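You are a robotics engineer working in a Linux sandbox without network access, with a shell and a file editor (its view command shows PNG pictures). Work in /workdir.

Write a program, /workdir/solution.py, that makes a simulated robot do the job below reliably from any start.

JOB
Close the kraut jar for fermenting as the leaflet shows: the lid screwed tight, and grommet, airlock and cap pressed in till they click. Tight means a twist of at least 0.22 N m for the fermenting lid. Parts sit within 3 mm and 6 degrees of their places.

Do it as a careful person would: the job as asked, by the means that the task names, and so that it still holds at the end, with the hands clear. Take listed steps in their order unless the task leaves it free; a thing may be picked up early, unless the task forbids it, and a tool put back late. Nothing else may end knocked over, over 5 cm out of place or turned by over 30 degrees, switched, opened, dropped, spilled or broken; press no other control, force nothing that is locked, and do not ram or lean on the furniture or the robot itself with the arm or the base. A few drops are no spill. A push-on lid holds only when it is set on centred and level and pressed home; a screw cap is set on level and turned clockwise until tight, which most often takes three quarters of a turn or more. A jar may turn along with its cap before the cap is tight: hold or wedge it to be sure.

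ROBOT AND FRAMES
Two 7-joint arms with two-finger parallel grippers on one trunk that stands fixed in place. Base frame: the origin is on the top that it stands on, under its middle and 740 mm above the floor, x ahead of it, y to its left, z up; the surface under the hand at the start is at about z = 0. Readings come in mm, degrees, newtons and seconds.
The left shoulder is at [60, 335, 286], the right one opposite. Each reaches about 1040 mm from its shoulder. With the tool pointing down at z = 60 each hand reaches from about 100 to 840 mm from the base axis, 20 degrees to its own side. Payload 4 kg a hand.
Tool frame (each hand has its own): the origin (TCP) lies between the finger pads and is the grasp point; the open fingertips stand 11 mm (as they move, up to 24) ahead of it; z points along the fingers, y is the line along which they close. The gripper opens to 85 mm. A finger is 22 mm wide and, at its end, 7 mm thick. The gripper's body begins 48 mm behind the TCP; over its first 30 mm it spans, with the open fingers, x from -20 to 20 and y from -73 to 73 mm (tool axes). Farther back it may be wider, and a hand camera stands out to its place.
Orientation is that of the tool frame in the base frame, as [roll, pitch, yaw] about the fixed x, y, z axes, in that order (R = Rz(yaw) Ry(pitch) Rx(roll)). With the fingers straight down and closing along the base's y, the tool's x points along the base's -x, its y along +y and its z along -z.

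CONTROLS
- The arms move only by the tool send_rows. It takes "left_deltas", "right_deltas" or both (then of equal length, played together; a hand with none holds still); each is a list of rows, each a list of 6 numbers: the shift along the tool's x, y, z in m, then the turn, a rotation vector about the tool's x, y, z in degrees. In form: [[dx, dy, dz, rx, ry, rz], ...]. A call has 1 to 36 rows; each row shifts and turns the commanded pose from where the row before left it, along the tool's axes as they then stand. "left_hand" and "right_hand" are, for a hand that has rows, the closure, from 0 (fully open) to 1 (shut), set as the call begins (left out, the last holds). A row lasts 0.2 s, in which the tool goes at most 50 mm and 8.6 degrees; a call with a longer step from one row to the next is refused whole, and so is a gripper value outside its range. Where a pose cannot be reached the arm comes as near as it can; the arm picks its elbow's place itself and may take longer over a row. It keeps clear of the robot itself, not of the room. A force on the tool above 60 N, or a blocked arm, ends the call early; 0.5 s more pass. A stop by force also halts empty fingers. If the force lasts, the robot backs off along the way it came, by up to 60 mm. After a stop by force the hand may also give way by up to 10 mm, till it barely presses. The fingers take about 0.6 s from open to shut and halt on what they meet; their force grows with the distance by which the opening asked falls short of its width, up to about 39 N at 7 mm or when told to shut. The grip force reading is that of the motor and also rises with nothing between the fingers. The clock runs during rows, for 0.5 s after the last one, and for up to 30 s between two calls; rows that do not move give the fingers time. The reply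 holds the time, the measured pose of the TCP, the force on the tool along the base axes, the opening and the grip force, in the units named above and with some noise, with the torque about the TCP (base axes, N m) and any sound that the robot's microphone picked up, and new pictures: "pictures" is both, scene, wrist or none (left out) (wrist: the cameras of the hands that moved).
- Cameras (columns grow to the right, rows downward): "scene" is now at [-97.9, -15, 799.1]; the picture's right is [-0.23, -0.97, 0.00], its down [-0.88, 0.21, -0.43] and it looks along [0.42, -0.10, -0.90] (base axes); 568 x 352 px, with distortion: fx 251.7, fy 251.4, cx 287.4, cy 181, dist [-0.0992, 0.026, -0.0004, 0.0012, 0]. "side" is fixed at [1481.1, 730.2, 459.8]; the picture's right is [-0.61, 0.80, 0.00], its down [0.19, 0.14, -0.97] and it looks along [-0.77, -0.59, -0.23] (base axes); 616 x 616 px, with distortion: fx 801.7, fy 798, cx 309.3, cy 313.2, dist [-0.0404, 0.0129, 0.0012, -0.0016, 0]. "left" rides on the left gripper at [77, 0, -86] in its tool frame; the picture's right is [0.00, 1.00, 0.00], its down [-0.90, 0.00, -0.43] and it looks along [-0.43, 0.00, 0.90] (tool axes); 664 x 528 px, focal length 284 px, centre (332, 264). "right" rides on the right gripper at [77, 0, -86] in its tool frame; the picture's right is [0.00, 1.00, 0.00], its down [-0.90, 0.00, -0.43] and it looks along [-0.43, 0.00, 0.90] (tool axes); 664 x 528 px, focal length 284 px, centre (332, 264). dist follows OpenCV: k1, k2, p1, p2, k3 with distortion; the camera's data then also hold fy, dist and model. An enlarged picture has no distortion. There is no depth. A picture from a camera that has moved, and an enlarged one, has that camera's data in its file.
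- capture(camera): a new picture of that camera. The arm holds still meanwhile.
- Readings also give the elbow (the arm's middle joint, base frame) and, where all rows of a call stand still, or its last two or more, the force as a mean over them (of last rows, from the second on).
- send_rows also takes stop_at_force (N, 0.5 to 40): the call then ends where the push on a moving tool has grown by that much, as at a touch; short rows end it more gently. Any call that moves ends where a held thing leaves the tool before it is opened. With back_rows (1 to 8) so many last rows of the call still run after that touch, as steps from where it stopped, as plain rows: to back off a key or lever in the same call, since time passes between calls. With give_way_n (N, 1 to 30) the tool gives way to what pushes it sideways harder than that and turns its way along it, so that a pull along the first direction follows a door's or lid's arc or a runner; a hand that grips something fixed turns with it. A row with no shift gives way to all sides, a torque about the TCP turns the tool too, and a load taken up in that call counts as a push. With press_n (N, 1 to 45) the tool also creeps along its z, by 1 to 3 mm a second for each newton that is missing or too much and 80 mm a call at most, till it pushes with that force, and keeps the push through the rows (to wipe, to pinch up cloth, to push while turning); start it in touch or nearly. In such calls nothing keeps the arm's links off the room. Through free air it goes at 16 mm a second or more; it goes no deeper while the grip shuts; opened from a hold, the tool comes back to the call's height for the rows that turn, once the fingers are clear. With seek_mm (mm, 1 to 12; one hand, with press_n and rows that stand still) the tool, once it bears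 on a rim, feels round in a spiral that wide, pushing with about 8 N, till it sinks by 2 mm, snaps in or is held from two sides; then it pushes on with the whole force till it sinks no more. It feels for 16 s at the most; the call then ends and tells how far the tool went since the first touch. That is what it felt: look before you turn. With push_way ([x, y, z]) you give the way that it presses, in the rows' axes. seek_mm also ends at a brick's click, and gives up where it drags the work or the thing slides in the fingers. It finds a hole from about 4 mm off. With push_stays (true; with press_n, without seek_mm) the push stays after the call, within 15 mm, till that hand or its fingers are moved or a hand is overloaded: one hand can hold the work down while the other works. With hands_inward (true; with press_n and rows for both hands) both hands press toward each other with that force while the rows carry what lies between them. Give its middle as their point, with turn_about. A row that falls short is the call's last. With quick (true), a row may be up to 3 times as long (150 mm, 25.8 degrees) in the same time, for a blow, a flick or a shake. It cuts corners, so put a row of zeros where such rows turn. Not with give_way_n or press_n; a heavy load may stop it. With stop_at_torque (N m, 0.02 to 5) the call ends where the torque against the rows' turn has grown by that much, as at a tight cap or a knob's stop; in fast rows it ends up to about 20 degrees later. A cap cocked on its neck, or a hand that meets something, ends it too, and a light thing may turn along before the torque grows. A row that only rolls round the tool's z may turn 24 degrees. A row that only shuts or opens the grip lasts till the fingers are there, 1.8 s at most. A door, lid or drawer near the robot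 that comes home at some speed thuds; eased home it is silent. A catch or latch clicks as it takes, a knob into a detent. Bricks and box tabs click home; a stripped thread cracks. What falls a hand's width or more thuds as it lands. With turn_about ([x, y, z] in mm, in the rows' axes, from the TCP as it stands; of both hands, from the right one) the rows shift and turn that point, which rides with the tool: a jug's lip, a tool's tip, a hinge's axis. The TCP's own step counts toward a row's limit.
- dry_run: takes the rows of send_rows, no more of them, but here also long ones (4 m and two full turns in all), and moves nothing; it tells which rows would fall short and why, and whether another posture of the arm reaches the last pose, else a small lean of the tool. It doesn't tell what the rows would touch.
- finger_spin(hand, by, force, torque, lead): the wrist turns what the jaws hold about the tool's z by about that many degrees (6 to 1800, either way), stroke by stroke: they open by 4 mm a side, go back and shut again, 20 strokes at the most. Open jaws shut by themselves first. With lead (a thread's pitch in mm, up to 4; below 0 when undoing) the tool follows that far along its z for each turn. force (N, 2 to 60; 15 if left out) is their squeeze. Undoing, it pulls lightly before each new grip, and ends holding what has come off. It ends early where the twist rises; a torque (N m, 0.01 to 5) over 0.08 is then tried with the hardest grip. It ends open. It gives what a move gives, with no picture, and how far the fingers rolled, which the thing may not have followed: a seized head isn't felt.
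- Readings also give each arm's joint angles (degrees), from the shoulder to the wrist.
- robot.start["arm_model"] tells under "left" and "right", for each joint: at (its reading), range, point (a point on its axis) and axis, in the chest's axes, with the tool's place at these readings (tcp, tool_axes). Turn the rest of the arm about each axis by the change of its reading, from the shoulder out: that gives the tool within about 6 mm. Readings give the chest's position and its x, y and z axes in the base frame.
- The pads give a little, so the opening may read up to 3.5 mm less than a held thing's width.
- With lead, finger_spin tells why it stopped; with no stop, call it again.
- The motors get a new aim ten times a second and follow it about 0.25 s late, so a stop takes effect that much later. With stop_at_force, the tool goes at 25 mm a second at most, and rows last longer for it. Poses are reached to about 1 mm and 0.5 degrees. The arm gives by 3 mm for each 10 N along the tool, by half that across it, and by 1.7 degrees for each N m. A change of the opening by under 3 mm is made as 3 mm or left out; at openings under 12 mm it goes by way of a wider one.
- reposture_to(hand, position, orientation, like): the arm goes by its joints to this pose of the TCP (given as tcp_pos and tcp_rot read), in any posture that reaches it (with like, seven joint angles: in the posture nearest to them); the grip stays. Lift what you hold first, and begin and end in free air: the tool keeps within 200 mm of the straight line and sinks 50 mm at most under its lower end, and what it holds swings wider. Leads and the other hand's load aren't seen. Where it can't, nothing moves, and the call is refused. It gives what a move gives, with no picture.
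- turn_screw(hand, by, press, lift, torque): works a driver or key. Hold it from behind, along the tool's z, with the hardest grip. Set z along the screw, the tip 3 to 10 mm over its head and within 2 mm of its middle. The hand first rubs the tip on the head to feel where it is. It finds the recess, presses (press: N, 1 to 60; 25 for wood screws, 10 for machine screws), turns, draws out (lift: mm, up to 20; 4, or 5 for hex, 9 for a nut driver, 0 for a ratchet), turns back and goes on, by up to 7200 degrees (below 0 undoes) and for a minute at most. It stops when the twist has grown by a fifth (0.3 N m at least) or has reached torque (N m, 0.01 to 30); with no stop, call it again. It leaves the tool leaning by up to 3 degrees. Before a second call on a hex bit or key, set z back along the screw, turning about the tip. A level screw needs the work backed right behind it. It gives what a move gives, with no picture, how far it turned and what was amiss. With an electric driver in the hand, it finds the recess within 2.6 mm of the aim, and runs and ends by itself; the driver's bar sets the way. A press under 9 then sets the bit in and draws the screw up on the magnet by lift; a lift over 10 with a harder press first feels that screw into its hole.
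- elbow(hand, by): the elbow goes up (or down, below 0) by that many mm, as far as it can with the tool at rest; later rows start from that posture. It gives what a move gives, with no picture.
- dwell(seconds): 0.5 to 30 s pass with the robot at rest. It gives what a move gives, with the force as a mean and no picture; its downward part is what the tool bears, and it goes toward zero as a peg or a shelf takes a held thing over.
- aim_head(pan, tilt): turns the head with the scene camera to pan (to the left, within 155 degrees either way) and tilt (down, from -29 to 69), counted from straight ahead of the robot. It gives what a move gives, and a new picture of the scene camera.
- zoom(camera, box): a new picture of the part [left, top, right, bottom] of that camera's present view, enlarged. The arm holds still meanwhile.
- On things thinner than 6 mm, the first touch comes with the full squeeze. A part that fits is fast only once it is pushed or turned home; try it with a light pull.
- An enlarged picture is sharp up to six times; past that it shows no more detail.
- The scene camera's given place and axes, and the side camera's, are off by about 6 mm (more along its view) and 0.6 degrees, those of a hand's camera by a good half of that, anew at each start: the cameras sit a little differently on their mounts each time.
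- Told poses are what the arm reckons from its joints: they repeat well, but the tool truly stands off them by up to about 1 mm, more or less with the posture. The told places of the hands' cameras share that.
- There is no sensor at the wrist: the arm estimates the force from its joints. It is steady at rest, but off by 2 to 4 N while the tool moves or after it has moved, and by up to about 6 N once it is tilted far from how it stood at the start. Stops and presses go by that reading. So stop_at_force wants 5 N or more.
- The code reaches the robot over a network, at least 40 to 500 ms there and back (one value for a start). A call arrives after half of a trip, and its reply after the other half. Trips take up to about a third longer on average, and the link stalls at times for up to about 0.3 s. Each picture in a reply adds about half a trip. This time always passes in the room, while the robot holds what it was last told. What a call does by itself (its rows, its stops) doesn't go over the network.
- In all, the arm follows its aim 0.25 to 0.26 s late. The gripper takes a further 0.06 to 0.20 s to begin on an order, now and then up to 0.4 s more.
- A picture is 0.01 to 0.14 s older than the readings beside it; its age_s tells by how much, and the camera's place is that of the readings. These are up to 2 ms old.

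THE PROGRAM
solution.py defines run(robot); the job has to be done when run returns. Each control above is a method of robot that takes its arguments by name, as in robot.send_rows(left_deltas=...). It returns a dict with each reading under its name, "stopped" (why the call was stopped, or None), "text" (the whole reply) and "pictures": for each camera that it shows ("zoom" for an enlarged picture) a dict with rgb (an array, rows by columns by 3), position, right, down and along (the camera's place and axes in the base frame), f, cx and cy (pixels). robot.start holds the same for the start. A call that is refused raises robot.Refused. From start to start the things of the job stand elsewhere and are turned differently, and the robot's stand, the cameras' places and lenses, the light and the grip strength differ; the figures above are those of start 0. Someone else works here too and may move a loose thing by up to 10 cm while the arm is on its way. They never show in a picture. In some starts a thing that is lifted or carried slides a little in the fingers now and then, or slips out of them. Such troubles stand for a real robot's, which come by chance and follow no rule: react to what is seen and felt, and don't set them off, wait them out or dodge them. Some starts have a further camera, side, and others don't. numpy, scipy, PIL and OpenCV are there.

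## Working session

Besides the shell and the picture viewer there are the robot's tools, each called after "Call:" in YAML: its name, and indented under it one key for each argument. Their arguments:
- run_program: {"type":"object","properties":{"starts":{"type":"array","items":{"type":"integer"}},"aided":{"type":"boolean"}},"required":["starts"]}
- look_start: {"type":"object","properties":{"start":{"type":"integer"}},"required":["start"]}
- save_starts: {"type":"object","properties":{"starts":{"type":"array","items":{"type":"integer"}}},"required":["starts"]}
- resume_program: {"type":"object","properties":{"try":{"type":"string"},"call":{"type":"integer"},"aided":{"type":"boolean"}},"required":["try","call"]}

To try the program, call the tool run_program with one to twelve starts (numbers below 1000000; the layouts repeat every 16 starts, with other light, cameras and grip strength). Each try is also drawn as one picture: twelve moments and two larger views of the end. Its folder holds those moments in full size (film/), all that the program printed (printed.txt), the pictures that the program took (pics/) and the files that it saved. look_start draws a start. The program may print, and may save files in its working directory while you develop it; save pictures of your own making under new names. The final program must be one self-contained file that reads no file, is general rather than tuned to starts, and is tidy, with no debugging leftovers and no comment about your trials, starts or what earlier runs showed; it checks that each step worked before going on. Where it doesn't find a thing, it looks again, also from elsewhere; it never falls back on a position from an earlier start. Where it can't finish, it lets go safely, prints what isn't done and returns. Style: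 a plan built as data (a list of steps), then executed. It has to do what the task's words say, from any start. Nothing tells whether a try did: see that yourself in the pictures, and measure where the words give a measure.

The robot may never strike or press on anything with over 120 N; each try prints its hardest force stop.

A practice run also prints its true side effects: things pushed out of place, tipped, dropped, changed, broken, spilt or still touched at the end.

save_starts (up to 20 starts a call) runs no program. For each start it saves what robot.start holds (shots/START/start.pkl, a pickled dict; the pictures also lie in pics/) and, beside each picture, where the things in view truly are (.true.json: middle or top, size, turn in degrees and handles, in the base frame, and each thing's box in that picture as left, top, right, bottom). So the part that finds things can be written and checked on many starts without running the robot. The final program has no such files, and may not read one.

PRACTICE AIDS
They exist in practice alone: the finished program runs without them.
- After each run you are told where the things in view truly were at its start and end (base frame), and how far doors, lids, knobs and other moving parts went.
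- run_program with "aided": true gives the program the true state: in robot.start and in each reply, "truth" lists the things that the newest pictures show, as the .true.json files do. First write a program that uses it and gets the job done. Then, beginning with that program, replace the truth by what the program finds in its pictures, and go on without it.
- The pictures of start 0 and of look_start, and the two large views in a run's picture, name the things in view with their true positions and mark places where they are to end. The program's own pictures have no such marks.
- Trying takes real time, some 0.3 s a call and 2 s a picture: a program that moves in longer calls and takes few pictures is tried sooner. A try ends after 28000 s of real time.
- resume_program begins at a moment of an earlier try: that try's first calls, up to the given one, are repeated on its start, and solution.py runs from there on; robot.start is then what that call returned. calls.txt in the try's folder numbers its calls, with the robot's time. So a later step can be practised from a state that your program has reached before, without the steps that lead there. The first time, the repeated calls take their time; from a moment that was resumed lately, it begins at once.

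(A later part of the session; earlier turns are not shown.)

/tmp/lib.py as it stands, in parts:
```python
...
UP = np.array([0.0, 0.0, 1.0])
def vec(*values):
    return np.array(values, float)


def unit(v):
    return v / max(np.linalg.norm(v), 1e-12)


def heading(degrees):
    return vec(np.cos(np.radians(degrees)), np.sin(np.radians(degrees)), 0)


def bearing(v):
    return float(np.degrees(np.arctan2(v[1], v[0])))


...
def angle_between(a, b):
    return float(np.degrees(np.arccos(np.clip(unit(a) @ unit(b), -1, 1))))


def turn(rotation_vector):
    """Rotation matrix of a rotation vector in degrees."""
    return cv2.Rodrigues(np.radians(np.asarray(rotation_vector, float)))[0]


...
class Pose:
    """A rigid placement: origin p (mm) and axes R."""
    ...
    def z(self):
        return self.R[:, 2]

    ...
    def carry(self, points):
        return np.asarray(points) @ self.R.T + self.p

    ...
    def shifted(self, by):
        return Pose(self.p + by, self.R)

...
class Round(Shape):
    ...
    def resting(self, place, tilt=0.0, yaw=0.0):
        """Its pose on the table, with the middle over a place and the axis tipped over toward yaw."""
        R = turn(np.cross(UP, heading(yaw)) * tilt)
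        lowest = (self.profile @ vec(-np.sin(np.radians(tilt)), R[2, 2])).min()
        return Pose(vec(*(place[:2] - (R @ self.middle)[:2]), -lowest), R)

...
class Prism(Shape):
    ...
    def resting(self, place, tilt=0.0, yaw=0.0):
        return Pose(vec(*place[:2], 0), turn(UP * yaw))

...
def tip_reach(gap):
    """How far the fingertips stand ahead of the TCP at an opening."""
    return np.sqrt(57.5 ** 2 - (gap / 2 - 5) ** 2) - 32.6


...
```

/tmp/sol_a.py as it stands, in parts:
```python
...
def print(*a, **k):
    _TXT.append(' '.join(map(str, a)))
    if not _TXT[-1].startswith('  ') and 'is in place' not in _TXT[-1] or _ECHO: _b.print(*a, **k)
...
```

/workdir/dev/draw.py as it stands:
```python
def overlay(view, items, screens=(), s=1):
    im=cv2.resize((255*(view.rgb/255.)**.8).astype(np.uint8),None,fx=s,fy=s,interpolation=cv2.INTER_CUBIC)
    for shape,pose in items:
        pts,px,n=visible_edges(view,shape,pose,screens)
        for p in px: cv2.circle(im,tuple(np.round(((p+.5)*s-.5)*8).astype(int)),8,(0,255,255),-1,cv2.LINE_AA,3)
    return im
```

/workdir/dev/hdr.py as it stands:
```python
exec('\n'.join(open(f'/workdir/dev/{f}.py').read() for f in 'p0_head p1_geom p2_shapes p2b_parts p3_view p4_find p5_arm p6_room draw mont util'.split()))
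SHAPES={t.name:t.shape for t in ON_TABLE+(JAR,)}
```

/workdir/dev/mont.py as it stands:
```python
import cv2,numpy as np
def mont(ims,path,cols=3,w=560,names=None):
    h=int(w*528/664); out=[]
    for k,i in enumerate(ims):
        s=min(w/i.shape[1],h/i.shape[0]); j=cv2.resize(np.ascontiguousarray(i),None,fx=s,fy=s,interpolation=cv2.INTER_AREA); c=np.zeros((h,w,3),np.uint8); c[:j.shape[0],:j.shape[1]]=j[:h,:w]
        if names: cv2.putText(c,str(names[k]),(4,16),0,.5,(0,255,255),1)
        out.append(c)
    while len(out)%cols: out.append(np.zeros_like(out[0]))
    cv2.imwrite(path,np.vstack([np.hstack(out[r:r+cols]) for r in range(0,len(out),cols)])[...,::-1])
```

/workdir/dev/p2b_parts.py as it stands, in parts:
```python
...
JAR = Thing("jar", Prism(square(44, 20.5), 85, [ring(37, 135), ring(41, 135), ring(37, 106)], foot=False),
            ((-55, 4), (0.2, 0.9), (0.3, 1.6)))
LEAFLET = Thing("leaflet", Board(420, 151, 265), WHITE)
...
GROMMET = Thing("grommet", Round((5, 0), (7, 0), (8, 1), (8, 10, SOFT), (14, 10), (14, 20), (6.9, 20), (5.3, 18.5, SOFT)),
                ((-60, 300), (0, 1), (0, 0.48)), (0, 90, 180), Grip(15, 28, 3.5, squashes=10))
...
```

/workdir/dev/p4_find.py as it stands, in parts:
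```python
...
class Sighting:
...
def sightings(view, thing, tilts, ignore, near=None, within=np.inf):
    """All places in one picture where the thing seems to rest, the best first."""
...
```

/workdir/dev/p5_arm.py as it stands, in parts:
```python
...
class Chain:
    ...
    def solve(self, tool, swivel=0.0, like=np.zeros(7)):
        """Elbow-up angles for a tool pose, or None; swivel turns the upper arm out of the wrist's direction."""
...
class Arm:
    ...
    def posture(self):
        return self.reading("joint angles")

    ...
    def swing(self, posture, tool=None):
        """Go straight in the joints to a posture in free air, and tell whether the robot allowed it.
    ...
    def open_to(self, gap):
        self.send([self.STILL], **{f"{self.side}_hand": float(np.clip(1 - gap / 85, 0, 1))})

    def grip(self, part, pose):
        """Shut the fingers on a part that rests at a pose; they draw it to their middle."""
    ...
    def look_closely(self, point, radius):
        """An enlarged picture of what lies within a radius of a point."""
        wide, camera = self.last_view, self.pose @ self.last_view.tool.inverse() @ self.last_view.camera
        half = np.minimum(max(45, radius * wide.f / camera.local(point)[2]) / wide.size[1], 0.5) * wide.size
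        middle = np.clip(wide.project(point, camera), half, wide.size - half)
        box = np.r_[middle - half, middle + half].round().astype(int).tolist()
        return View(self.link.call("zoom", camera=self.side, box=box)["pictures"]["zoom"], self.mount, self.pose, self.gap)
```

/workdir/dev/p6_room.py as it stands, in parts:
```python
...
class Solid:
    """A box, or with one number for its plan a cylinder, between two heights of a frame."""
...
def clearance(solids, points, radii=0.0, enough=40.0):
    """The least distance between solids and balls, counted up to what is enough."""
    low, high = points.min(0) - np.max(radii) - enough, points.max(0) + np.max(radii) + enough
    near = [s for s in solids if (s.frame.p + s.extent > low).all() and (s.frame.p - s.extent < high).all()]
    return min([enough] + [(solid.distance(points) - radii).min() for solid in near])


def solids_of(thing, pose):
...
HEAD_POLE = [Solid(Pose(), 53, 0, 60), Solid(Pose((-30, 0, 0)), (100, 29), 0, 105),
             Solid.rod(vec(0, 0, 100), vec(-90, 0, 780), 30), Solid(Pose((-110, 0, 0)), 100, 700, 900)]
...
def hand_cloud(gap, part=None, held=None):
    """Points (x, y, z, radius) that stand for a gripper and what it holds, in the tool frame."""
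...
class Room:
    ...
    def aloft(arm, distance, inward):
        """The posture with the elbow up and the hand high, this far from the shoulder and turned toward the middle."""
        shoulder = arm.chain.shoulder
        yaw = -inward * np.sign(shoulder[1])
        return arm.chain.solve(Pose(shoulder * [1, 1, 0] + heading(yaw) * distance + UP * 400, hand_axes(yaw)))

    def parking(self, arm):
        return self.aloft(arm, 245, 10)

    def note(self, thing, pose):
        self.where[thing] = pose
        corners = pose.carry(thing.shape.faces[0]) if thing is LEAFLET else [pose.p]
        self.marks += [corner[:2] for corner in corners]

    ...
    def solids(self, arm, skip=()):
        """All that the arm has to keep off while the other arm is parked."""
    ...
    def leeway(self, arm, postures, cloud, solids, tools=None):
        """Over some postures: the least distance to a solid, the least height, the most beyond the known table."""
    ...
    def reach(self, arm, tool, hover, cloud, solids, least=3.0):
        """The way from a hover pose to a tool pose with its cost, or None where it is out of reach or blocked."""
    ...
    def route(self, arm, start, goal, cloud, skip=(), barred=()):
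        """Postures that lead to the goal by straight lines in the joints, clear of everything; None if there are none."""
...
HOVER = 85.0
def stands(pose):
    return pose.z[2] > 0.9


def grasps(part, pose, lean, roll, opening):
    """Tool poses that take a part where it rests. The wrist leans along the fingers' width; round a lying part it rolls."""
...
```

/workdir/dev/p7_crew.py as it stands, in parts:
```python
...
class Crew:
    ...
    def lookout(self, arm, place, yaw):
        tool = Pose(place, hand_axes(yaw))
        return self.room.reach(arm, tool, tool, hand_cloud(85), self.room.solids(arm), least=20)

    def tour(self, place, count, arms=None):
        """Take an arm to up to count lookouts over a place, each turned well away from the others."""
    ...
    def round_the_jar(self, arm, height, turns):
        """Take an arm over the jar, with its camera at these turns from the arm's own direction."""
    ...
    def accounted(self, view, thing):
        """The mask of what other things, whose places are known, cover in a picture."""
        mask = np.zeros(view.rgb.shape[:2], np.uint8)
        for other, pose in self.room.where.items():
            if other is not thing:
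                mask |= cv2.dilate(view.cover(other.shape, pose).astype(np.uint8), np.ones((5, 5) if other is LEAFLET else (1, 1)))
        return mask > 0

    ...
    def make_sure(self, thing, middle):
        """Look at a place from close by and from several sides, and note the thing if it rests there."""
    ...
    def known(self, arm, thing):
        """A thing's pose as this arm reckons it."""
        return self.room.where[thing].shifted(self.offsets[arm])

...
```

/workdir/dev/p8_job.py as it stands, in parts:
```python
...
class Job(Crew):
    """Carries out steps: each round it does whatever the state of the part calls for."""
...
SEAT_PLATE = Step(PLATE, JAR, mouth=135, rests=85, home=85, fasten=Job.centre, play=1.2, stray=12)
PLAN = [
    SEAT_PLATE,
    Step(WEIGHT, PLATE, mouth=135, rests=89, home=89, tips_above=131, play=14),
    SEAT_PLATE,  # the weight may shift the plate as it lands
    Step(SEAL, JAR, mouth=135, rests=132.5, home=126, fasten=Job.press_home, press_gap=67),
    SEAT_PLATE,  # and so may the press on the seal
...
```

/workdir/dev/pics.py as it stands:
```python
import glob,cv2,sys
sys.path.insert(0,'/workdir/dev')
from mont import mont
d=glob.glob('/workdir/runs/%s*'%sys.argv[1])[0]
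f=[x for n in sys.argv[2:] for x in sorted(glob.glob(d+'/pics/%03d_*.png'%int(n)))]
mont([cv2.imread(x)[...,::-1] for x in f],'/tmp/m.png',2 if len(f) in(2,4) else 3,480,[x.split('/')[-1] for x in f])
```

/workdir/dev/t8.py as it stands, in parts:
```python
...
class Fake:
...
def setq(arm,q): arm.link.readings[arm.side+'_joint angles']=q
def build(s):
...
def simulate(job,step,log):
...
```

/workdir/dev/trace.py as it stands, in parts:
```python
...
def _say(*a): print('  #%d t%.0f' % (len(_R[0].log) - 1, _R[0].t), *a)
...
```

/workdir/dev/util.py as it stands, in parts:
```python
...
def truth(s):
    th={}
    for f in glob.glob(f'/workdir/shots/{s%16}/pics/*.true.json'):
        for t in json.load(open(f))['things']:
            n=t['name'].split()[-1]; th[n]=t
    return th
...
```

```bash
cd /workdir/dev; cat > /tmp/dbg.py <<'EOF'
import sys
src=open('/workdir/dev/t8.py').read().split("if __name__")[0]; exec(src)
np.set_printoptions(precision=0,suppress=True,linewidth=200)
job=Job(Fake(4)); room=job.room
for a in job.arms: setq(a,room.parking(a))
room.note(JAR,Pose((445,-77,0))); a=job.arms[1]
for extra in (-135,-45,45,135):
    r=job.lookout(a,vec(445,-77,380),bearing(vec(445,-77,0)-a.chain.shoulder)+extra)
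    print(extra,r and r.posture,r and np.array(room.leeway(a,[r.posture],hand_cloud(85),room.solids(a))),r and room.route(a,a.posture,r.posture,hand_cloud(85)) is not None, r and np.array(room.leeway(a,np.linspace(a.posture,r.posture,20),hand_cloud(85),room.solids(a))))
EOF
python /tmp/dbg.py
```

```text
-135 [ 47.  37.   0.  41.   0. 102. 135.] [ 40. 369.  75.] False [ 12. 369. 234.]
-45 [ 47.  37.   0.  41.   0. 102.  45.] [ 40. 369.  97.] False [ 12. 369. 234.]
45 [ 47.  37.   0.  41.  -0. 102. -45.] [ 40. 369.  92.] False [ 12. 369. 242.]
135 [  47.   37.    0.   41.   -0.  102. -135.] [ 40. 369.  93.] False [ 12. 369. 249.]
```

```bash
cd /workdir; cat dev/views.py dev/replay.py | head -70; ls runs/035_start110/pics | grep png | tr '\n' ' ' | sed 's/.png//g' | cut -c500-1100
```

```text
"""views.py RUN first last out.pkl : replay a run and pickle the in-hand views with the held prior"""
import sys,pickle
src=open('/workdir/dev/replay.py').read().split('F=Fake()')[0]; OUT=sys.argv[4]; sys.argv=[sys.argv[0],sys.argv[1],sys.argv[3],sys.argv[2]]
exec(src)
F=Fake(); R=[]; _f=fit_in_hand; _s=settle
def pk(v): return dict(rgb=v.rgb,f=v.f,cx=v.centre[0],cy=v.centre[1],position=v.camera.p,right=v.camera.R[:,0],down=v.camera.R[:,1],along=v.camera.R[:,2],tool=(v.tool.p,v.tool.R),gap=v.gap,table=v.table_rgb)
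def fit_in_hand(v,part,held):
    r=_f(v,part,held)
    if F.i>=FIRST: R.append(('hand',F.i,part.name,pk(v),(held.p,held.R),r[0]))
    return r
_mm=Crew.measure
def measure(s,arm,th):
    old=s.known(arm,th); ll=arm.look_closely; got=[]
    arm.look_closely=lambda *a:(got.append(ll(*a)),got[-1])[1]
    r=_mm(s,arm,th); del arm.look_closely
    if F.i>=FIRST: R.append(('table',F.i,th.name,pk(got[0]),(old.p,old.R),r))
    return r
Crew.measure=measure
import io,contextlib
with contextlib.redirect_stdout(io.StringIO()):
    try: run(F)
    except End: pass
pickle.dump(R,open(OUT,'wb')); print([(r[0],r[1],r[2],round(r[5],2)) for r in R])
"""replay.py RUN [last_call] : rerun the run's own solution.py on its recorded replies; saves measurement records to /tmp/meas_RUN.pkl-like overlays"""
import sys,pickle,glob,cv2,numpy as np
run_dir=glob.glob('/workdir/runs/%s*'%sys.argv[1])[0]
src=open(run_dir+'/solution.py').read()
exec(src); exec(open('/workdir/dev/draw.py').read()); exec(open('/workdir/dev/mont.py').read())
LOG=pickle.load(open(run_dir+'/rec.pkl','rb')); LAST=int(sys.argv[2]) if len(sys.argv)>2 else len(LOG); FIRST=int(sys.argv[3]) if len(sys.argv)>3 else 0
FILES=[f for f in sorted(glob.glob(run_dir+'/pics/*.png'),key=lambda f:int(f.split('/')[-1].split('_')[0])) if '/000_' not in f]
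def unpack(r,first=False):
    return dict(r,pictures={k:dict(p,rgb=cv2.imread(run_dir+'/pics/000_%s.png'%k if first else FILES.pop(0))[...,::-1].copy()) for k,p in r['pictures'].items()})
class End(BaseException): pass
class Fake:
    replay=True
    class Refused(Exception): pass
    def __init__(s): s.start=unpack(LOG[0][2],True); s.i=0
    def __getattr__(s,name):
        def f(**k):
            s.i+=1
            if s.i>=min(LAST+1,len(LOG)): raise End
            n,_,r=LOG[s.i]
            if n!=name: print('DIVERGED',s.i,n,name); raise End
            if isinstance(r,str): raise s.Refused(r)
            return unpack(r)
        return f
F=Fake(); SHOTS={}; _match=match
def match(view,thing,pose,screens=()):
    r=_match(view,thing,pose,screens)
    if view.f>400 and F.i>=FIRST: SHOTS[id(view)]=(F.i,view,thing,pose,screens,r)
    return r
try: run(F)
except End: pass
S=list(SHOTS.values())
for k in range(0,len(S),12):
    mont([overlay(v,[(t.shape,p)],sc) for i,v,t,p,sc,r in S[k:k+12]],'/tmp/r%d.png'%(k//12),4,480,['#%d %s %.2f sup %.2f'%(i,t.name,r,edge_support(v,t.shape,p,sc)) for i,v,t,p,sc,r in S[k:k+12]])
print(len(S),'overlays')
4_zoom 200_zoom 203_zoom 206_zoom 208_zoom 213_zoom 221_zoom 223_zoom 226_zoom 234_zoom 236_zoom 246_zoom 248_zoom 251_right 254_right 256_right 258_zoom 261_zoom 264_right 266_right 268_right 270_right 273_right 276_right 278_zoom 281_zoom 284_zoom 286_zoom 289_zoom 291_right 293_right 295_right 298_zoom 303_zoom 309_left 312_left 315_left 319_zoom 322_zoom 325_zoom 327_zoom 330_zoom 333_left 335_left 337_left 340_right 342_right 344_right 347_zoom 350_zoom 353_zoom 355_zoom 357_zoom 361_right 368_right 373_zoom 376_zoom 380_left 382_left 384_left 390_right 
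```

```bash
cd /workdir; python dev/pics.py 035_start110 258 261 278 281 284 286
```

```text
(no output)
```

View /tmp/m.png

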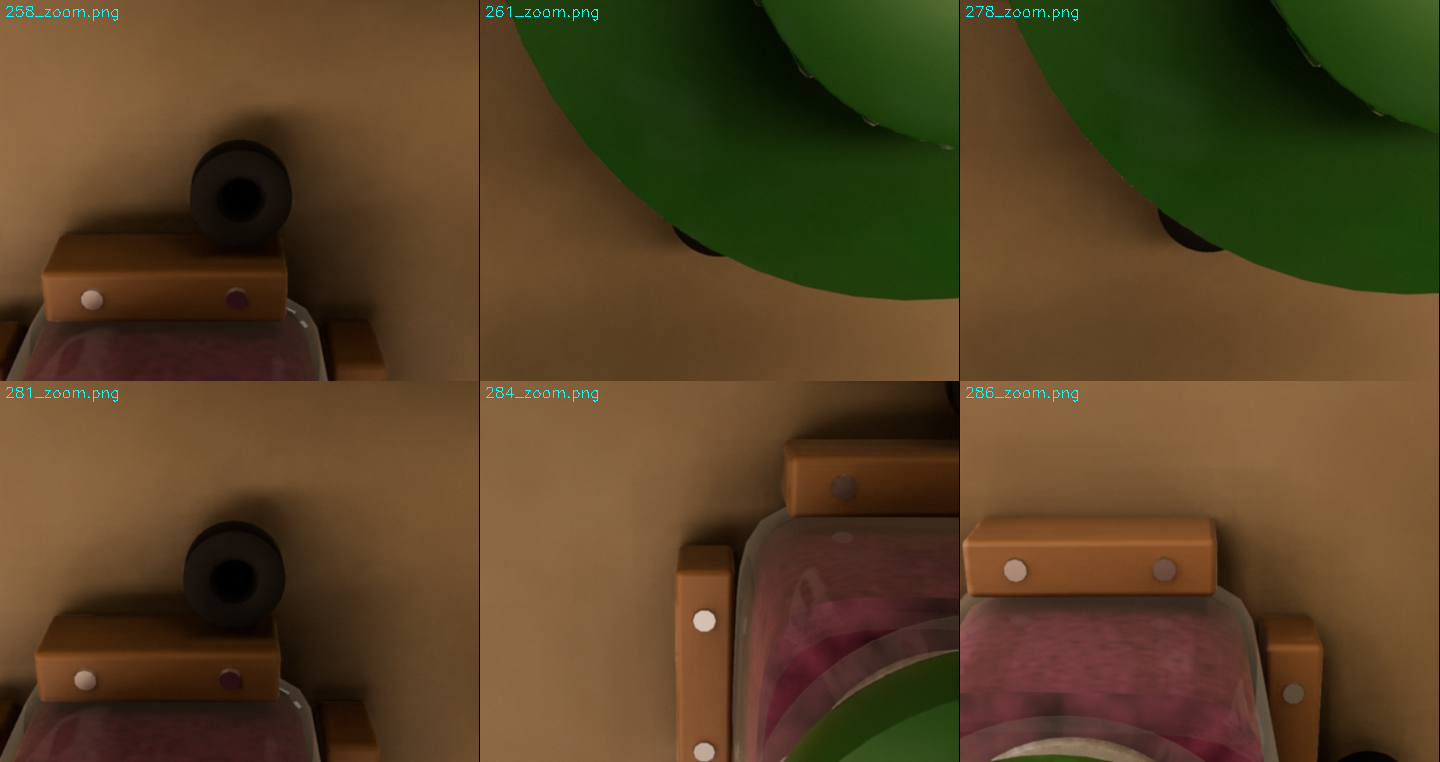

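```bash
cd /workdir/dev; cat > /tmp/dbg.py <<'EOF'
import sys
src=open('/workdir/dev/t8.py').read().split("if __name__")[0]; exec(src)
np.set_printoptions(precision=0,suppress=True,linewidth=200)
job=build(14); room=job.room
room.note(JAR,Pose((389,-59.9,0))); room.note(LEAFLET,Pose((549.4,-280.5,0),turn((0,0,180)))); room.note(GROMMET,Pose((367.9,-140.8,0)))
for st in PLAN:
    if st.part is GROMMET: break
    if st.part not in room.stack: room.where[st.part]=Pose(room.where[JAR].p+UP*st.home); room.stack.append(st.part)
pose=room.where[GROMMET]
for slack in (18,8):
  op=28+slack; cloud=hand_cloud(op)
  for lean in (0,15,-15,30,-30,45,-45,58,-58):
    for tool in grasps(GROMMET,pose,lean,0,op):
        hover=tool.shifted(-HOVER*tool.z); solids=room.solids(job.arms[0],[GROMMET])
        hc=clearance(solids,np.vstack([p.carry(cloud[:,:3]) for p in (tool,hover)]),np.tile(cloud[:,3],2))
        if hc>0:
            out=[]
            for a in job.arms:
                r=room.reach(a,tool,hover,cloud,room.solids(a,[GROMMET]))
                out.append((a.side[0],r and round(r.cost),r and r.posture,r and room.route(a,a.posture,r.posture,cloud) is not None, [ (sw,np.array(room.leeway(a,[q],cloud,room.solids(a,[GROMMET])))) for sw in (0,20,40,-20) if (q:=a.chain.solve(tool,sw)) is not None] if not r else ''))
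            print(slack,lean,round(bearing(tool.R[:,0])),'hand %.1f'%hc,out)
EOF
python /tmp/dbg.py | sed 's/array//g' | cut -c1-330
```

```text
18 15 -90 hand 0.1 [('r', None, None, None, [(0, ([-1., 14., -4.])), (20, ([ -2.,  10., -36.])), (40, ([ -3.,   5., -43.])), (-20, ([ 0., 17., 27.]))]), ('l', None, None, None, [(0, ([-47.,  14., -50.])), (20, ([-30.,  23.,  -9.])), (-20, ([-35.,   4.,  -7.]))])]
18 30 -90 hand 2.3 [('r', None, None, None, [(0, ([ 1., 13., 13.])), (20, ([  1.,  10., -27.])), (40, ([  2.,   4., -75.])), (-20, ([-30.,  17.,  53.]))]), ('l', None, None, None, [(0, ([-29.,  13., -54.]))])]
18 -30 90 hand 2.3 [('r', None, None, None, [(0, ([ 1., 13., 13.])), (20, ([  1.,  10., -27.])), (40, ([  2.,   4., -75.])), (-20, ([-30.,  17.,  53.]))]), ('l', None, None, None, [(0, ([-29.,  13., -54.]))])]
18 -45 90 hand 2.9 [('r', None, None, None, [(0, ([-17.,  13.,  33.])), (20, ([-19.,   9.,  -8.])), (40, ([-24.,   3.,  -6.])), (-20, ([-109.,   18.,  112.]))]), ('l', None, None, None, [])]
8 15 -90 hand 0.1 [('r', None, None, None, [(0, ([-1., 12., -4.])), (20, ([ -2.,   9., -36.])), (40, ([ -3.,   4., -43.])), (-20, ([ 0., 16., 27.]))]), ('l', None, None, None, [(0, ([-47.,  12., -50.])), (20, ([-30.,  22.,  -9.])), (-20, ([-35.,   3.,  -7.]))])]
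8 30 -90 hand 1.6 [('r', None, None, None, [(0, ([ 1., 12., 13.])), (20, ([  0.,   8., -27.])), (40, ([  1.,   3., -75.])), (-20, ([-30.,  16.,  53.]))]), ('l', None, None, None, [(0, ([-29.,  12., -54.]))])]
8 -30 90 hand 1.6 [('r', None, None, None, [(0, ([ 1., 12., 13.])), (20, ([  0.,   8., -27.])), (40, ([  1.,   3., -75.])), (-20, ([-30.,  16.,  53.]))]), ('l', None, None, None, [(0, ([-29.,  12., -54.]))])]
8 -45 90 hand 2.0 [('r', None, None, None, [(0, ([-17.,  12.,  33.])), (20, ([-19.,   8.,  -8.])), (40, ([-24.,   2.,  -6.])), (-20, ([-109.,   17.,  112.]))]), ('l', None, None, None, [])]
```

```bash
cd /workdir; grep -n "inspect plate\|inspect weight\|finger_spin\|snap\|left the tool\|held thing" runs/035_start111/trace.txt | cut -c1-190; echo; grep -n "inspect plate\|inspect weight\|finger_spin\|snap" runs/035_start101/trace.txt | cut -c1-170; echo; for r in 107 108 109 110 105; do grep -h "inspect plate" runs/035_start$r/trace.txt | sed 's/.*from jar//' | tr '\n' ' '; echo; done; ls runs/035_start111 runs/035_start111/film
```

```text
19:  #66 t195 inspect plate 0.85 [386.8 -59.7  84.8] tilt 0.1 from jar [-0.2 -0.4]
34:  #115 t282 inspect weight 0.90 [387.6 -59.9  88.6] tilt 0.2 from jar [-0.4 -1.4]
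36:  #120 t289 inspect plate 0.85 [387.8 -59.1  84.8] tilt 0.1 from jar [-0.3 -0.5]
50:     #153 send_rows [386.7, -59.1, 199.7] F [0.2, 1.2, -2.0] gap 66.1   stopped in row 2 (right hand): the held thing left the tool; the commanded pose is now the
53:  #164 t357 inspect plate 0.83 [386.9 -59.9  85.2] tilt 0.0 from jar [-0.2 -0.5]
63:     #194 finger_spin [388.0, -60.5, 167.3] F [0.4, 1.0, -0.2] gap 68.4  532.0 the twist at the wrist rose to the torque asked for
75:     #232 send_rows press 13 [387.4, -59.7, 194.7] F [-3.3, 1.1, 13.9] gap 0.0 snap  
94:     #285 send_rows press 33 [386.9, -60.3, 244.1] F [-1.8, -1.8, 31.3] gap 25.9 snap  
117:     #351 send_rows press 17 [387.3, -59.9, 247.4] F [1.0, -1.0, 16.9] gap 0.0 snap  

19:  #68 t210 inspect plate 0.79 [438.   -9.   84.5] tilt 0.2 from jar [ 0.4 -0.5]
27:  #93 t256 inspect weight 0.86 [438.6  -9.8  87.9] tilt 0.5 from jar [ 1.  -1.4]
29:  #98 t264 inspect plate 0.89 [438.2  -8.9  84.4] tilt 0.1 from jar [ 0.6 -0.5]
47:  #142 t333 inspect plate 0.83 [438.3  -9.1  84.4] tilt 0.1 from jar [ 0.7 -0.7]
57:     #172 finger_spin [438.7, -9.2, 167.2] F [-1.1, -1.8, 0.6] gap 68.0  528.0 the twist at the wrist rose to the torque asked for
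73:     #220 send_rows press 25 [437.5, -8.7, 194.0] F [-2.1, 2.6, 25.1] gap 0.0 snap  
97:     #283 send_rows press 25 [437.1, -10.3, 243.6] F [0.2, -0.5, 24.9] gap 25.1 snap  
124:     #355 send_rows press 29 [437.1, -8.1, 246.3] F [-1.4, 1.5, 30.6] gap 0.0 snap  

 [-0.2 -0. ]  [ 0.  -0.2]  [0.3 0.5] 
 [0.1 0.2]  [ 0.3 -0. ]  [-0.3 -0.1] 
 [0.3 0.2]  [0.5 4.3]  [0.4 0.1]  [ 0.4 -0.1] 
 [-0.  -0.4]  [ 2.  -2.6]  [0.2 0.6]  [0.1 0.8] 
 [ 0.1 -0.3]  [-4.2 -0.9]  [-0.6  0.2]  [-0.3  0. ] 
runs/035_start111:
calls.txt
film
film.png
pics
printed.txt
rec.pkl
solution.py
trace.txt

runs/035_start111/film:
00_0s.png
01_30s.png
02_54s.png
03_80s.png
04_110s.png
05_170s.png
06_231s.png
07_289s.png
08_362s.png
09_476s.png
10_588s.png
11_725s.png
```

```bash
cd /workdir/dev; cat > ed.py <<'EOF'
class F:
    def __init__(s,f): s.f='/workdir/dev/'+f; s.s=open(s.f).read()
    def __call__(s,a,b):
        assert s.s.count(a)==1,(s.s.count(a),a)
        s.s=s.s.replace(a,b); open(s.f,'w').write(s.s)
EOF
python - <<'EOF'
from ed import F
r=F('p6_room.py')
r("return [Solid(pose, (65, 65), 0, 29), Solid(pose, (48, 48), 0, 108), Solid(pose, 42, 0, 135)]",
  "rails = [Solid(pose, plan, 0, 29) for plan in ((65, 40), (40, 65))]\n        return rails + [Solid(pose, (48, 48), 0, 108), Solid(pose, 42, 0, 135)]")
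r('''        self.marks = [arm.chain.shoulder[:2] for arm in arms]
''','''        self.marks = [place[:2] for arm in arms for place in (arm.chain.shoulder, arm.pose.p)]
''')
r('''        self.bounds += [Solid(Pose((0, y + 305 * np.sign(y), 0)), (420, 200), 0, 1500) for _, y in self.marks]
''','''        self.bounds += [Solid(Pose((0, y + 305 * np.sign(y), 0)), (420, 200), 0, 1500) for _, y in self.marks[::2]]
''')
r('''def grasps(part, pose, lean, roll, opening):
    """Tool poses that take a part where it rests. The wrist leans along the fingers' width; round a lying part it rolls."""
''','''def grasps(part, pose, lean, roll, shift, opening):
    """Tool poses that take a part where it rests. The wrist leans and shifts along the fingers' width;
    round a lying part it rolls."""
''')
r('''        for beside in {grip.beside, -grip.beside} if bite > 0.5 else ():
            yield Pose(point - R @ vec(aside, beside, tip_reach(grip.width) - bite), R)
''','''        for beside in {grip.beside, -grip.beside} if bite > 0.5 and abs(aside + shift) < 9.5 else ():
            yield Pose(point - R @ vec(aside + shift, beside, tip_reach(grip.width) - bite), R)
''')
r('''    rolls = (0,) if stands(pose) or slack > 10 else (0, 22, -22)
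''','''    rolls = (0, 22, -22) if slack < 10 and not stands(pose) else (0,)
    shifts = (0, 6, -6) if slack < 10 and part.shape.radius < 22 else (0,)
''')
r('''        for lean, roll in product(leans, rolls):
            for tool in grasps(part, pose, lean, roll, opening):
''','''        for lean, roll, shift in product(leans, rolls, shifts):
            for tool in grasps(part, pose, lean, roll, shift, opening):
''')
r('''                    sight = np.linspace(reach.hover.carry((77, 0, -86)), pose.carry(part.shape.middle), 20)
                    reach.cost += max(0, 25 - clearance(solids, sight)) + 0.015 * np.abs(reach.posture - arm.posture).sum()
                    reach.cost += (0.9 if stands(pose) else 0.15) * abs(lean) + 0.5 * abs(roll)
''','''                    reach.cost += max(0, 25 - reach.sight(pose.carry(part.shape.middle), solids))
                    reach.cost += 0.015 * np.abs(reach.posture - arm.posture).sum()
                    reach.cost += (0.9 if stands(pose) else 0.15) * abs(lean) + 0.5 * abs(roll) + 1.5 * abs(shift)
''')
r('''    opening: float = 85.0
''','''    opening: float = 85.0

    def sight(self, target, solids):
        """By how much the camera's line of sight to a target clears the solids, from the hover pose."""
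        return clearance(solids, np.linspace(self.hover.carry((77, 0, -86)), target, 30))
''')
r=F('p4_find.py')
r("views, guesses = [s.view for s in group], []","views, guesses = list(dict.fromkeys(s.view for s in group)), []")
r=F('p7_crew.py')
r('''    def tour(self, place, count, arms=None):
        """Take an arm to up to count lookouts over a place, each turned well away from the others."""
''','''    def tour(self, place, count, arms=None, target=None):
        """Take an arm to up to count lookouts over a place, each turned well away from the others
        and with a free sight of the target, if there is one."""
''')
r('''if (reach := self.lookout(arm, place + shift, yaw))]
            if left:
''','''if (reach := self.lookout(arm, place + shift, yaw))]
            left = [reach for reach in left if target is None or reach.sight(target, self.room.solids(reach.arm)) > 3]
            if left:
''')
r('''            if reach is not None:
                self.travel(reach)
                yield
''','''            if reach is not None and self.room.route(arm, arm.posture, reach.posture, hand_cloud(85)):
                self.travel(reach)
                yield
''')
r("if self.make_sure(thing, middle):","if self.make_sure(thing, middle, group):")
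r('''    def make_sure(self, thing, middle):
        """Look at a place from close by and from several sides, and note the thing if it rests there."""
        views = [arm.look_closely(middle, thing.shape.radius + 40) for arm in self.tour(middle + UP * 130, 3)]
        found = [s for view in views
                 for s in sightings(view, thing, thing.tilts, self.accounted(view, thing), near=middle, within=40)]
        if found:
''','''    def make_sure(self, thing, middle, hints):
        """Look at a hinted place from close by and from several sides, and note the thing if it rests there."""
        views = [arm.look_closely(middle, thing.shape.radius + 40) for arm in self.tour(middle + UP * 130, 3, target=middle)]
        found = [s for view in views
                 for s in sightings(view, thing, thing.tilts, self.accounted(view, thing), near=middle, within=40)]
        found = found or [Sighting(view, hint.pose, hint.score) for view in views for hint in hints]
        if found:
''')
r=F('p8_job.py')
r('''        """How far a part on the jar is off the axis, how much it leans, and how high it stands above its home."""
        pose = self.room.where[step.part]
        aside = np.linalg.norm((pose.carry(step.part.shape.middle) - self.room.where[step.onto].p)[:2])
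        return aside, angle_between(pose.z, UP), pose.p[2] - step.home
''','''        """How far a part on the jar is off the axis, how much it leans, and how far its high side is above home."""
        pose, shape = self.room.where[step.part], step.part.shape
        aside = np.linalg.norm((pose.carry(shape.middle) - self.room.where[step.onto].p)[:2])
        return aside, angle_between(pose.z, UP), pose.p[2] + shape.radius * np.hypot(*pose.z[:2]) - step.home
''')
r('''        return held and aside < step.play + 0.4 * self.attempts and lean < 4.5 and abs(high) < (6 if loose else 2.5)

    def hover_over(self, thing, tips, gap, dislike=lambda reach: 0):
        """Bring the hand upright over a thing's axis; gives the pose in which its tips are at that height."""
        arm = self.active
        place = vec(*self.known(arm, thing).p[:2], tips + tip_reach(gap))
''','''        lenience = 0.3 * self.attempts
        return held and aside < step.play + lenience and lean < 4.5 and abs(high) < (7 if loose else 2.2) + lenience

    def hover_over(self, thing, tips, gap, dislike=lambda reach: abs(reach.posture[6])):
        """Bring the hand upright over a thing; gives the pose in which its tips are at a place beside its axis."""
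        arm = self.active
        place = self.known(arm, thing).p * [1, 1, 0] + tips + UP * tip_reach(gap)
''')
r("self.hover_over(JAR, step.home + 33, 12,","self.hover_over(JAR, UP * (step.home + 33), 12,")
r("self.hover_over(part, knob + 1, part.grip.width, lambda reach: abs(reach.posture[6]))","self.hover_over(part, UP * (knob + 1), part.grip.width)")
r('''        """Press on the part's top with the fingertips, harder step by step. A held part would be levered on."""
        arm, part = self.active, step.part
        top = step.home + part.shape.height
        tool = self.hover_over(part, top, step.press_gap)
        arm.open_to(step.press_gap)
''','''        """Press on the part's top with the fingertips, harder step by step; on a leaning ring, on its high side."""
        arm, part = self.active, step.part
        top, axis = step.home + part.shape.height, self.room.where[part].z
        lopsided = part.grip.beside > 0 and angle_between(axis, UP) > 2.2
        gap, aside = (0.0, -part.grip.beside * unit(axis * [1, 1, 0])) if lopsided else (step.press_gap, 0.0)
        tool = self.hover_over(part, aside + UP * top, gap)
        arm.open_to(gap)
''')
r("self.room.where[part].p[2], self.fast = step.home + max(high, 0), high < 2.5","self.room.where[part].p[2], self.fast = step.home + max(high, 0), high < 2.5 and not lopsided")
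r=F('trace.py')
r("lambda s, r, th, m: _say('make sure'","lambda s, r, th, m, g: _say('make sure'")
EOF
cat > t9.py <<'EOF'
"""t9.py seed layouts.. : survey reachability + planner coverage for moved / toppled parts"""
src=open('/workdir/dev/t8.py').read().split("if __name__")[0]; exec(src)
rng=np.random.default_rng(int(sys.argv[1])); MODE=sys.argv[2]
for s in map(int,sys.argv[3:]):
    if MODE=='survey':
        out=[]
        for k in range(4):
            job=Job(Fake(s)); room=job.room; J=vec(*truth(s)['jar']['centre'][:2],0)+vec(*rng.uniform(-22,22,2),0)
            for a in job.arms: setq(a,room.parking(a))
            room.note(JAR,Pose(J)); n=[]
            def travel(r):
                if r.arm is not job.active:
                    if not room.route(job.active,job.active.posture,room.parking(job.active),hand_cloud(85)): n.append('NOPARK')
                    setq(job.active,room.parking(job.active))
                job.active=r.arm; setq(r.arm,r.posture)
            job.travel=travel
            for a in job.arms: n.append(len(list(job.round_the_jar(a,380,(-135,-45,45,135)))))
            T=truth(s)
            if 'leaflet' in T: t=T['leaflet']; room.note(LEAFLET,Pose([*t['centre'][:2],0],turn([0,0,t['yaw']]))@Pose((0,-95,0)))
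            for a in job.arms[::-1]: n.append(len(list(job.round_the_jar(a,220,(135,15,-105) if a is job.arms[1] else (-105,15,135)))))
            out.append(''.join(map(str,n)))
        print(s,out,flush=True); continue
    for step in PLAN[1:2]+PLAN[3:4]+PLAN[4:]:
        if step is SEAT_PLATE and MODE=='x': continue
        job=build(s); room=job.room; th=step.part
        for st in PLAN:
            if st.part is th: break
            if st.part not in room.stack: room.where[st.part]=Pose(room.where[JAR].p+UP*st.home); room.stack.append(st.part)
        old=room.where[th].carry(th.shape.middle); solids=[x for t,p in room.where.items() if t is not th for x in solids_of(t,p)]+HEAD_POLE
        tilt=th.tilts[0] if MODE=='moved' else th.tilts[rng.integers(1,len(th.tilts))]
        while True:
            pose=th.shape.resting(old+heading(rng.uniform(0,360))*rng.uniform(30,100),tilt,rng.uniform(0,360))
            if clearance(solids,pose.carry(th.shape.skin))>4 and pose.p[0]>60 and np.hypot(*pose.p[:2])<880: break
        room.note(th,pose); log=[]; t0=time.time()
        ok=simulate(job,step,log)
        if not ok or 'NO' in ' '.join(log) or MODE=='toppled' and sum('down' in l for l in log)>2: print(s,th.name,'tilt',tilt,pose.carry(th.shape.middle).round(),'jar',room.where[JAR].p[:2],'%.0fs'%(time.time()-t0),' '.join(log),flush=True)
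EOF
export OMP_NUM_THREADS=1; (python t9.py 1 survey 0 1 2 3 4 5 6 7 > /tmp/a.txt 2>&1 & python t9.py 2 survey 8 9 10 11 12 13 14 15 > /tmp/b.txt 2>&1; wait); cat /tmp/a.txt /tmp/b.txt; time (python t9.py 1 moved 0 1 2 3 4 5 6 7 > /tmp/a.txt 2>&1 & python t9.py 2 moved 8 9 10 11 12 13 14 15 > /tmp/b.txt 2>&1; wait); cat /tmp/a.txt /tmp/b.txt
```

```text
0 ['4433', '4433', '4433', '4433']
1 ['4333', '4433', '4433', '4433']
2 ['4123', '4023', '4023', '4023']
3 ['4433', '4433', '4433', '4433']
4 ['4033', '4033', '4433', '4033']
5 ['4433', '4433', '4433', '4433']
6 ['4433', '4433', '4433', '4433']
7 ['4433', '4433', '4433', '4433']
8 ['4333', '4433', '4433', '4333']
9 ['4433', '4433', '4433', '4433']
10 ['4433', '4433', '4433', '4433']
11 ['4433', '4433', '4433', '4433']
12 ['4433', '4433', '4433', '4433']
13 ['4433', '4433', '4433', '4433']
14 ['4323', '4433', '4433', '4433']
15 ['4433', '4333', '4333', '4333']
real	1m40.032s
user	2m56.827s
sys	0m0.287s
```

```bash
cd /workdir/dev; python - <<'EOF'
from ed import F
r=F('p6_room.py')
r('''        self.marks = [place[:2] for arm in arms for place in (arm.chain.shoulder, arm.pose.p)]
''','''        self.marks = [arm.chain.shoulder[:2] for arm in arms]
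''')
r("in self.marks[::2]]","in self.marks]")
r=F('p7_crew.py')
r('''            arm.swing(room.parking(arm))
''','''            room.marks.append(arm.pose.p[:2])
            arm.swing(room.parking(arm))
''')
r=F('t8.py')
r("        assert room.aloft(a,470,20) is not None\n","        room.marks.append(a.chain.place([room.aloft(a,470,20)])[2][0].p[:2])\n")
r=F('t9.py')
r("for a in job.arms: setq(a,room.parking(a))","for a in job.arms: setq(a,room.parking(a)); room.marks.append(a.chain.place([room.aloft(a,470,20)])[2][0].p[:2])")
EOF
export OMP_NUM_THREADS=1; (python t9.py 1 survey 0 1 2 3 4 5 6 7 > /tmp/a.txt 2>&1 & python t9.py 2 survey 8 9 10 11 12 13 14 15 > /tmp/b.txt 2>&1; wait); cat /tmp/a.txt /tmp/b.txt | tr -d "',[]" | tr '\n' ';'; echo; time (python t9.py 1 toppled 0 1 2 3 4 5  > /tmp/a.txt 2>&1 & python t9.py 2 toppled 8 9 10 11 12 13 > /tmp/b.txt 2>&1; wait); cat /tmp/a.txt /tmp/b.txt | cut -c1-220
```

```text
0 4433 4433 4433 4433;1 4333 4433 4433 4433;2 4123 4023 4023 4023;3 4433 4433 4433 4433;4 4033 4033 4433 4033;5 4433 4433 4433 4433;6 4433 4433 4433 4433;7 4433 4433 4433 4433;8 4333 4433 4433 4333;9 4433 4433 4433 4433;10 4433 4433 4433 4433;11 4433 4433 4433 4433;12 4433 4433 4433 4433;13 4433 4433 4433 4433;14 4323 4433 4433 4433;15 4433 4333 4333 4333;
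0 seal tilt 180 [ 552. -195.    6.] jar [388. -60.] 0s seal NO WAY
0 plate tilt 128 [612. 239.  16.] jar [388. -60.] 5s plate:l7/l15/tight down(128) plate:l4/l15/tight down(128) plate:l4/l15/tight down(128) plate:l4/l15/tight down(128) plate LOOPS
0 lid tilt 180 [509. -50.  19.] jar [388. -60.] 15s lid:r14/l30/tight down(180) lid:l7/l30/tight down(180) lid:l6/l30/tight down(180) lid:l8/l30/tight down(180) lid LOOPS
0 grommet tilt 180 [ 81. -68.  10.] jar [388. -60.] 0s grommet NO WAY
0 cap tilt 180 [123. -21.   7.] jar [388. -60.] 9s cap:l25/l58/tight down(180) cap NO WAY
1 seal tilt 180 [ 533. -171.    6.] jar [388. -60.] 0s seal NO WAY
1 plate tilt 128 [371. 136.  16.] jar [388. -60.] 13s plate:r5/l15/tight down(128) plate:r6/l15/tight down(128) plate:r6/l15/tight down(128) plate:r6/l15/tight down(128) plate LOOPS
1 lid tilt 180 [621. 143.  19.] jar [388. -60.] 13s lid:l25/l30/tight down(180) lid:l8/l30/tight down(180) lid:l7/l30/tight down(180) lid:l7/l30/tight down(180) lid LOOPS
1 grommet tilt 180 [142.   3.  10.] jar [388. -60.] 0s grommet NO WAY
1 bell tilt 180 [ 455. -251.   16.] jar [388. -60.] 8s bell:l40/l58/tight down(90) bell:l3/tight down(90) bell:l3/tight down(90) bell:l3/tight down(90) bell LOOPS
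1 cap tilt 180 [ 83. 102.   7.] jar [388. -60.] 0s cap NO WAY
2 seal tilt 180 [367.  64.   6.] jar [ 404. -107.] 0s seal NO WAY
2 plate tilt 128 [177.  84.  16.] jar [ 404. -107.] 7s plate:r20/tight down(128) plate:r3/tight down(128) plate:r3/tight down(128) plate:r3/tight down(128) plate LOOPS
2 lid tilt 180 [186. 136.  19.] jar [ 404. -107.] 18s lid:l7/l30/tight down(180) lid:r7/l30/tight down(180) lid:r8/l30/tight down(180) lid:l7/l30/tight down(180) lid LOOPS
2 grommet tilt 180 [ 599. -131.   10.] jar [ 404. -107.] 0s grommet NO WAY
2 cap tilt 180 [566. -66.   7.] jar [ 404. -107.] 0s cap NO WAY
3 seal tilt 180 [398.  80.   6.] jar [334. -37.] 0s seal NO WAY
3 plate tilt 128 [157. 111.  16.] jar [334. -37.] 7s plate:r5/tight down(128) plate:r3/tight down(128) plate:r3/tight down(128) plate:r3/tight down(128) plate LOOPS
3 lid tilt 180 [116. 202.  19.] jar [334. -37.] 9s lid:r13/l30/tight down(180) lid:r15/l30/tight down(180) lid:r17/l30/tight down(180) lid:r14/l30/tight down(180) lid LOOPS
3 grommet tilt 180 [186. -97.  10.] jar [334. -37.] 1s grommet NO WAY
3 cap tilt 180 [ 700. -246.    7.] jar [334. -37.] 34s cap:l26/l58/tight down(180) cap:r55/l58/tight down(180) cap NO WAY
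4 weight tilt 90 [545. -23.  21.] jar [438. -60.] 1s weight NO WAY
4 seal tilt 180 [ 595. -179.    6.] jar [438. -60.] 0s seal NO WAY
4 plate tilt 128 [546. 148.  16.] jar [438. -60.] 5s plate:l5/tight down(128) plate:l5/l15/tight down(128) plate:l5/l15/tight down(128) plate:l5/l15/tight down(128) plate LOOPS
4 lid tilt 180 [ 813. -155.   19.] jar [438. -60.] 0s lid NO WAY
4 grommet tilt 180 [378.  61.  10.] jar [438. -60.] 1s grommet NO WAY
4 cap tilt 180 [224. -16.   7.] jar [438. -60.] 14s cap:l39/l58/tight down(180) cap:l17/l58/tight down(180) cap NO WAY
5 seal tilt 180 [640.  51.   6.] jar [438. -10.] 0s seal NO WAY
5 plate tilt 128 [319.  42.  16.] jar [438. -10.] 5s plate:l15/l30/tight down(128) plate:r3/tight down(128) plate:r2/tight down(128) plate:r2/tight down(128) plate LOOPS
5 lid tilt 180 [ 514. -132.   19.] jar [438. -10.] 21s lid:r11/l30/tight down(180) lid:r11/l30/tight down(180) lid:l7/l30/tight down(180) lid:l10/l30/tight down(180) lid LOOPS
5 grommet tilt 180 [ 179. -308.   10.] jar [438. -10.] 0s grommet NO WAY
5 cap tilt 180 [ 83. -92.   7.] jar [438. -10.] 0s cap NO WAY
8 seal tilt 180 [716. 142.   6.] jar [388. -60.] 0s seal NO WAY
8 plate tilt 128 [476.  77.  16.] jar [388. -60.] 6s plate:l3/tight down(128) plate:l2/tight down(128) plate:l2/tight down(128) plate:l2/tight down(128) plate LOOPS
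8 lid tilt 180 [ 700. -205.   19.] jar [388. -60.] 0s lid NO WAY
8 grommet tilt 180 [198. -22.  10.] jar [388. -60.] 0s grommet NO WAY
8 cap tilt 180 [154. -17.   7.] jar [388. -60.] 0s cap NO WAY
9 seal tilt 180 [ 568. -100.    6.] jar [438. -10.] 0s seal NO WAY
9 plate tilt 128 [557.  29.  16.] jar [438. -10.] 6s plate:r10/l15/tight down(128) plate:l4/l15/tight down(128) plate:l3/tight down(128) plate:l3/tight down(128) plate LOOPS
9 lid tilt 180 [762.  -3.  19.] jar [438. -10.] 13s lid:l19/l30/tight down(180) lid:r10/l30/tight down(180) lid:l14/l45/tight down(180) lid:r11/l30/tight down(180) lid LOOPS
9 grommet tilt 180 [527. -42.  10.] jar [438. -10.] 0s grommet NO WAY
9 bell tilt 180 [ 267. -231.   16.] jar [438. -10.] 3s bell NO WAY
9 cap tilt 180 [ 149. -296.    7.] jar [438. -10.] 0s cap NO WAY
10 seal tilt 180 [ 353. -211.    6.] jar [438. -10.] 0s seal NO WAY
10 plate tilt 128 [737.   9.  16.] jar [438. -10.] 5s plate:l5/l15/tight down(128) plate:l2/tight down(128) plate:l2/tight down(128) plate:l2/tight down(128) plate LOOPS
10 lid tilt 180 [ 534. -121.   19.] jar [438. -10.] 16s lid:r41/l30/tight down(180) lid:r12/l30/tight down(180) lid:r12/l30/tight down(180) lid:r11/l30/tight down(180) lid LOOPS
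10 bell tilt 180 [149. -95.  16.] jar [438. -10.] 1s bell NO WAY
10 cap tilt 180 [163. -54.   7.] jar [438. -10.] 0s cap NO WAY
11 seal tilt 180 [ 499. -156.    6.] jar [438. -10.] 0s seal NO WAY
11 plate tilt 128 [ 756. -141.   16.] jar [438. -10.] 12s plate:l13/l45/tight down(128) plate:l7/l15/tight down(128) plate:l7/l15/tight down(128) plate:l7/l15/tight down(128) plate LOOPS
11 lid tilt 180 [802. 186.  19.] jar [438. -10.] 8s lid:l27/l30/tight down(180) lid:l16/l30/tight down(180) lid:l18/l30/tight down(180) lid:l14/l30/tight down(180) lid LOOPS
11 grommet tilt 180 [423. 206.  10.] jar [438. -10.] 0s grommet NO WAY
11 bell tilt 180 [575. 187.  16.] jar [438. -10.] 2s bell NO WAY
11 cap tilt 180 [ 356. -130.    7.] jar [438. -10.] 1s cap NO WAY
12 seal tilt 180 [ 380. -125.    6.] jar [438. -10.] 0s seal NO WAY
12 plate tilt 128 [567. 176.  16.] jar [438. -10.] 5s plate:l10/tight down(128) plate:l7/tight down(128) plate:l7/tight down(128) plate:l7/tight down(128) plate LOOPS
12 lid tilt 180 [703. -36.  19.] jar [438. -10.] 13s lid:l8/l30/tight down(180) lid:r12/l45/tight down(180) lid NO WAY
12 grommet tilt 180 [572. 173.  10.] jar [438. -10.] 0s grommet NO WAY
12 bell tilt 90 [225. 151.  11.] jar [438. -10.] 6s bell:r6/l15/tight down(90) bell:r5/tight down(90) bell:r4/tight down(90) bell:r4/tight down(90) bell LOOPS
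12 cap tilt 180 [246.  94.   7.] jar [438. -10.] 50s cap:l34/l58/tight down(180) cap:r23/l58/tight down(180) cap:l39/l58/tight down(180) cap:l27/l58/tight down(180) cap LOOPS
13 seal tilt 180 [ 541. -171.    6.] jar [438. -10.] 0s seal NO WAY
13 plate tilt 128 [720.  87.  16.] jar [438. -10.] 6s plate:r7/l30/tight down(128) plate:r6/tight down(128) plate:r4/tight down(128) plate:r4/tight down(128) plate LOOPS
13 lid tilt 180 [ 739. -107.   19.] jar [438. -10.] 9s lid:l8/l30/tight down(180) lid:r29/l30/tight down(180) lid:r11/l30/tight down(180) lid:r11/l30/tight down(180) lid LOOPS
13 bell tilt 180 [ 255. -142.   16.] jar [438. -10.] 3s bell NO WAY
13 cap tilt 180 [216. 117.   7.] jar [438. -10.] 0s cap NO WAY
real	6m28.784s
user	11m38.638s
sys	0m0.313s
```

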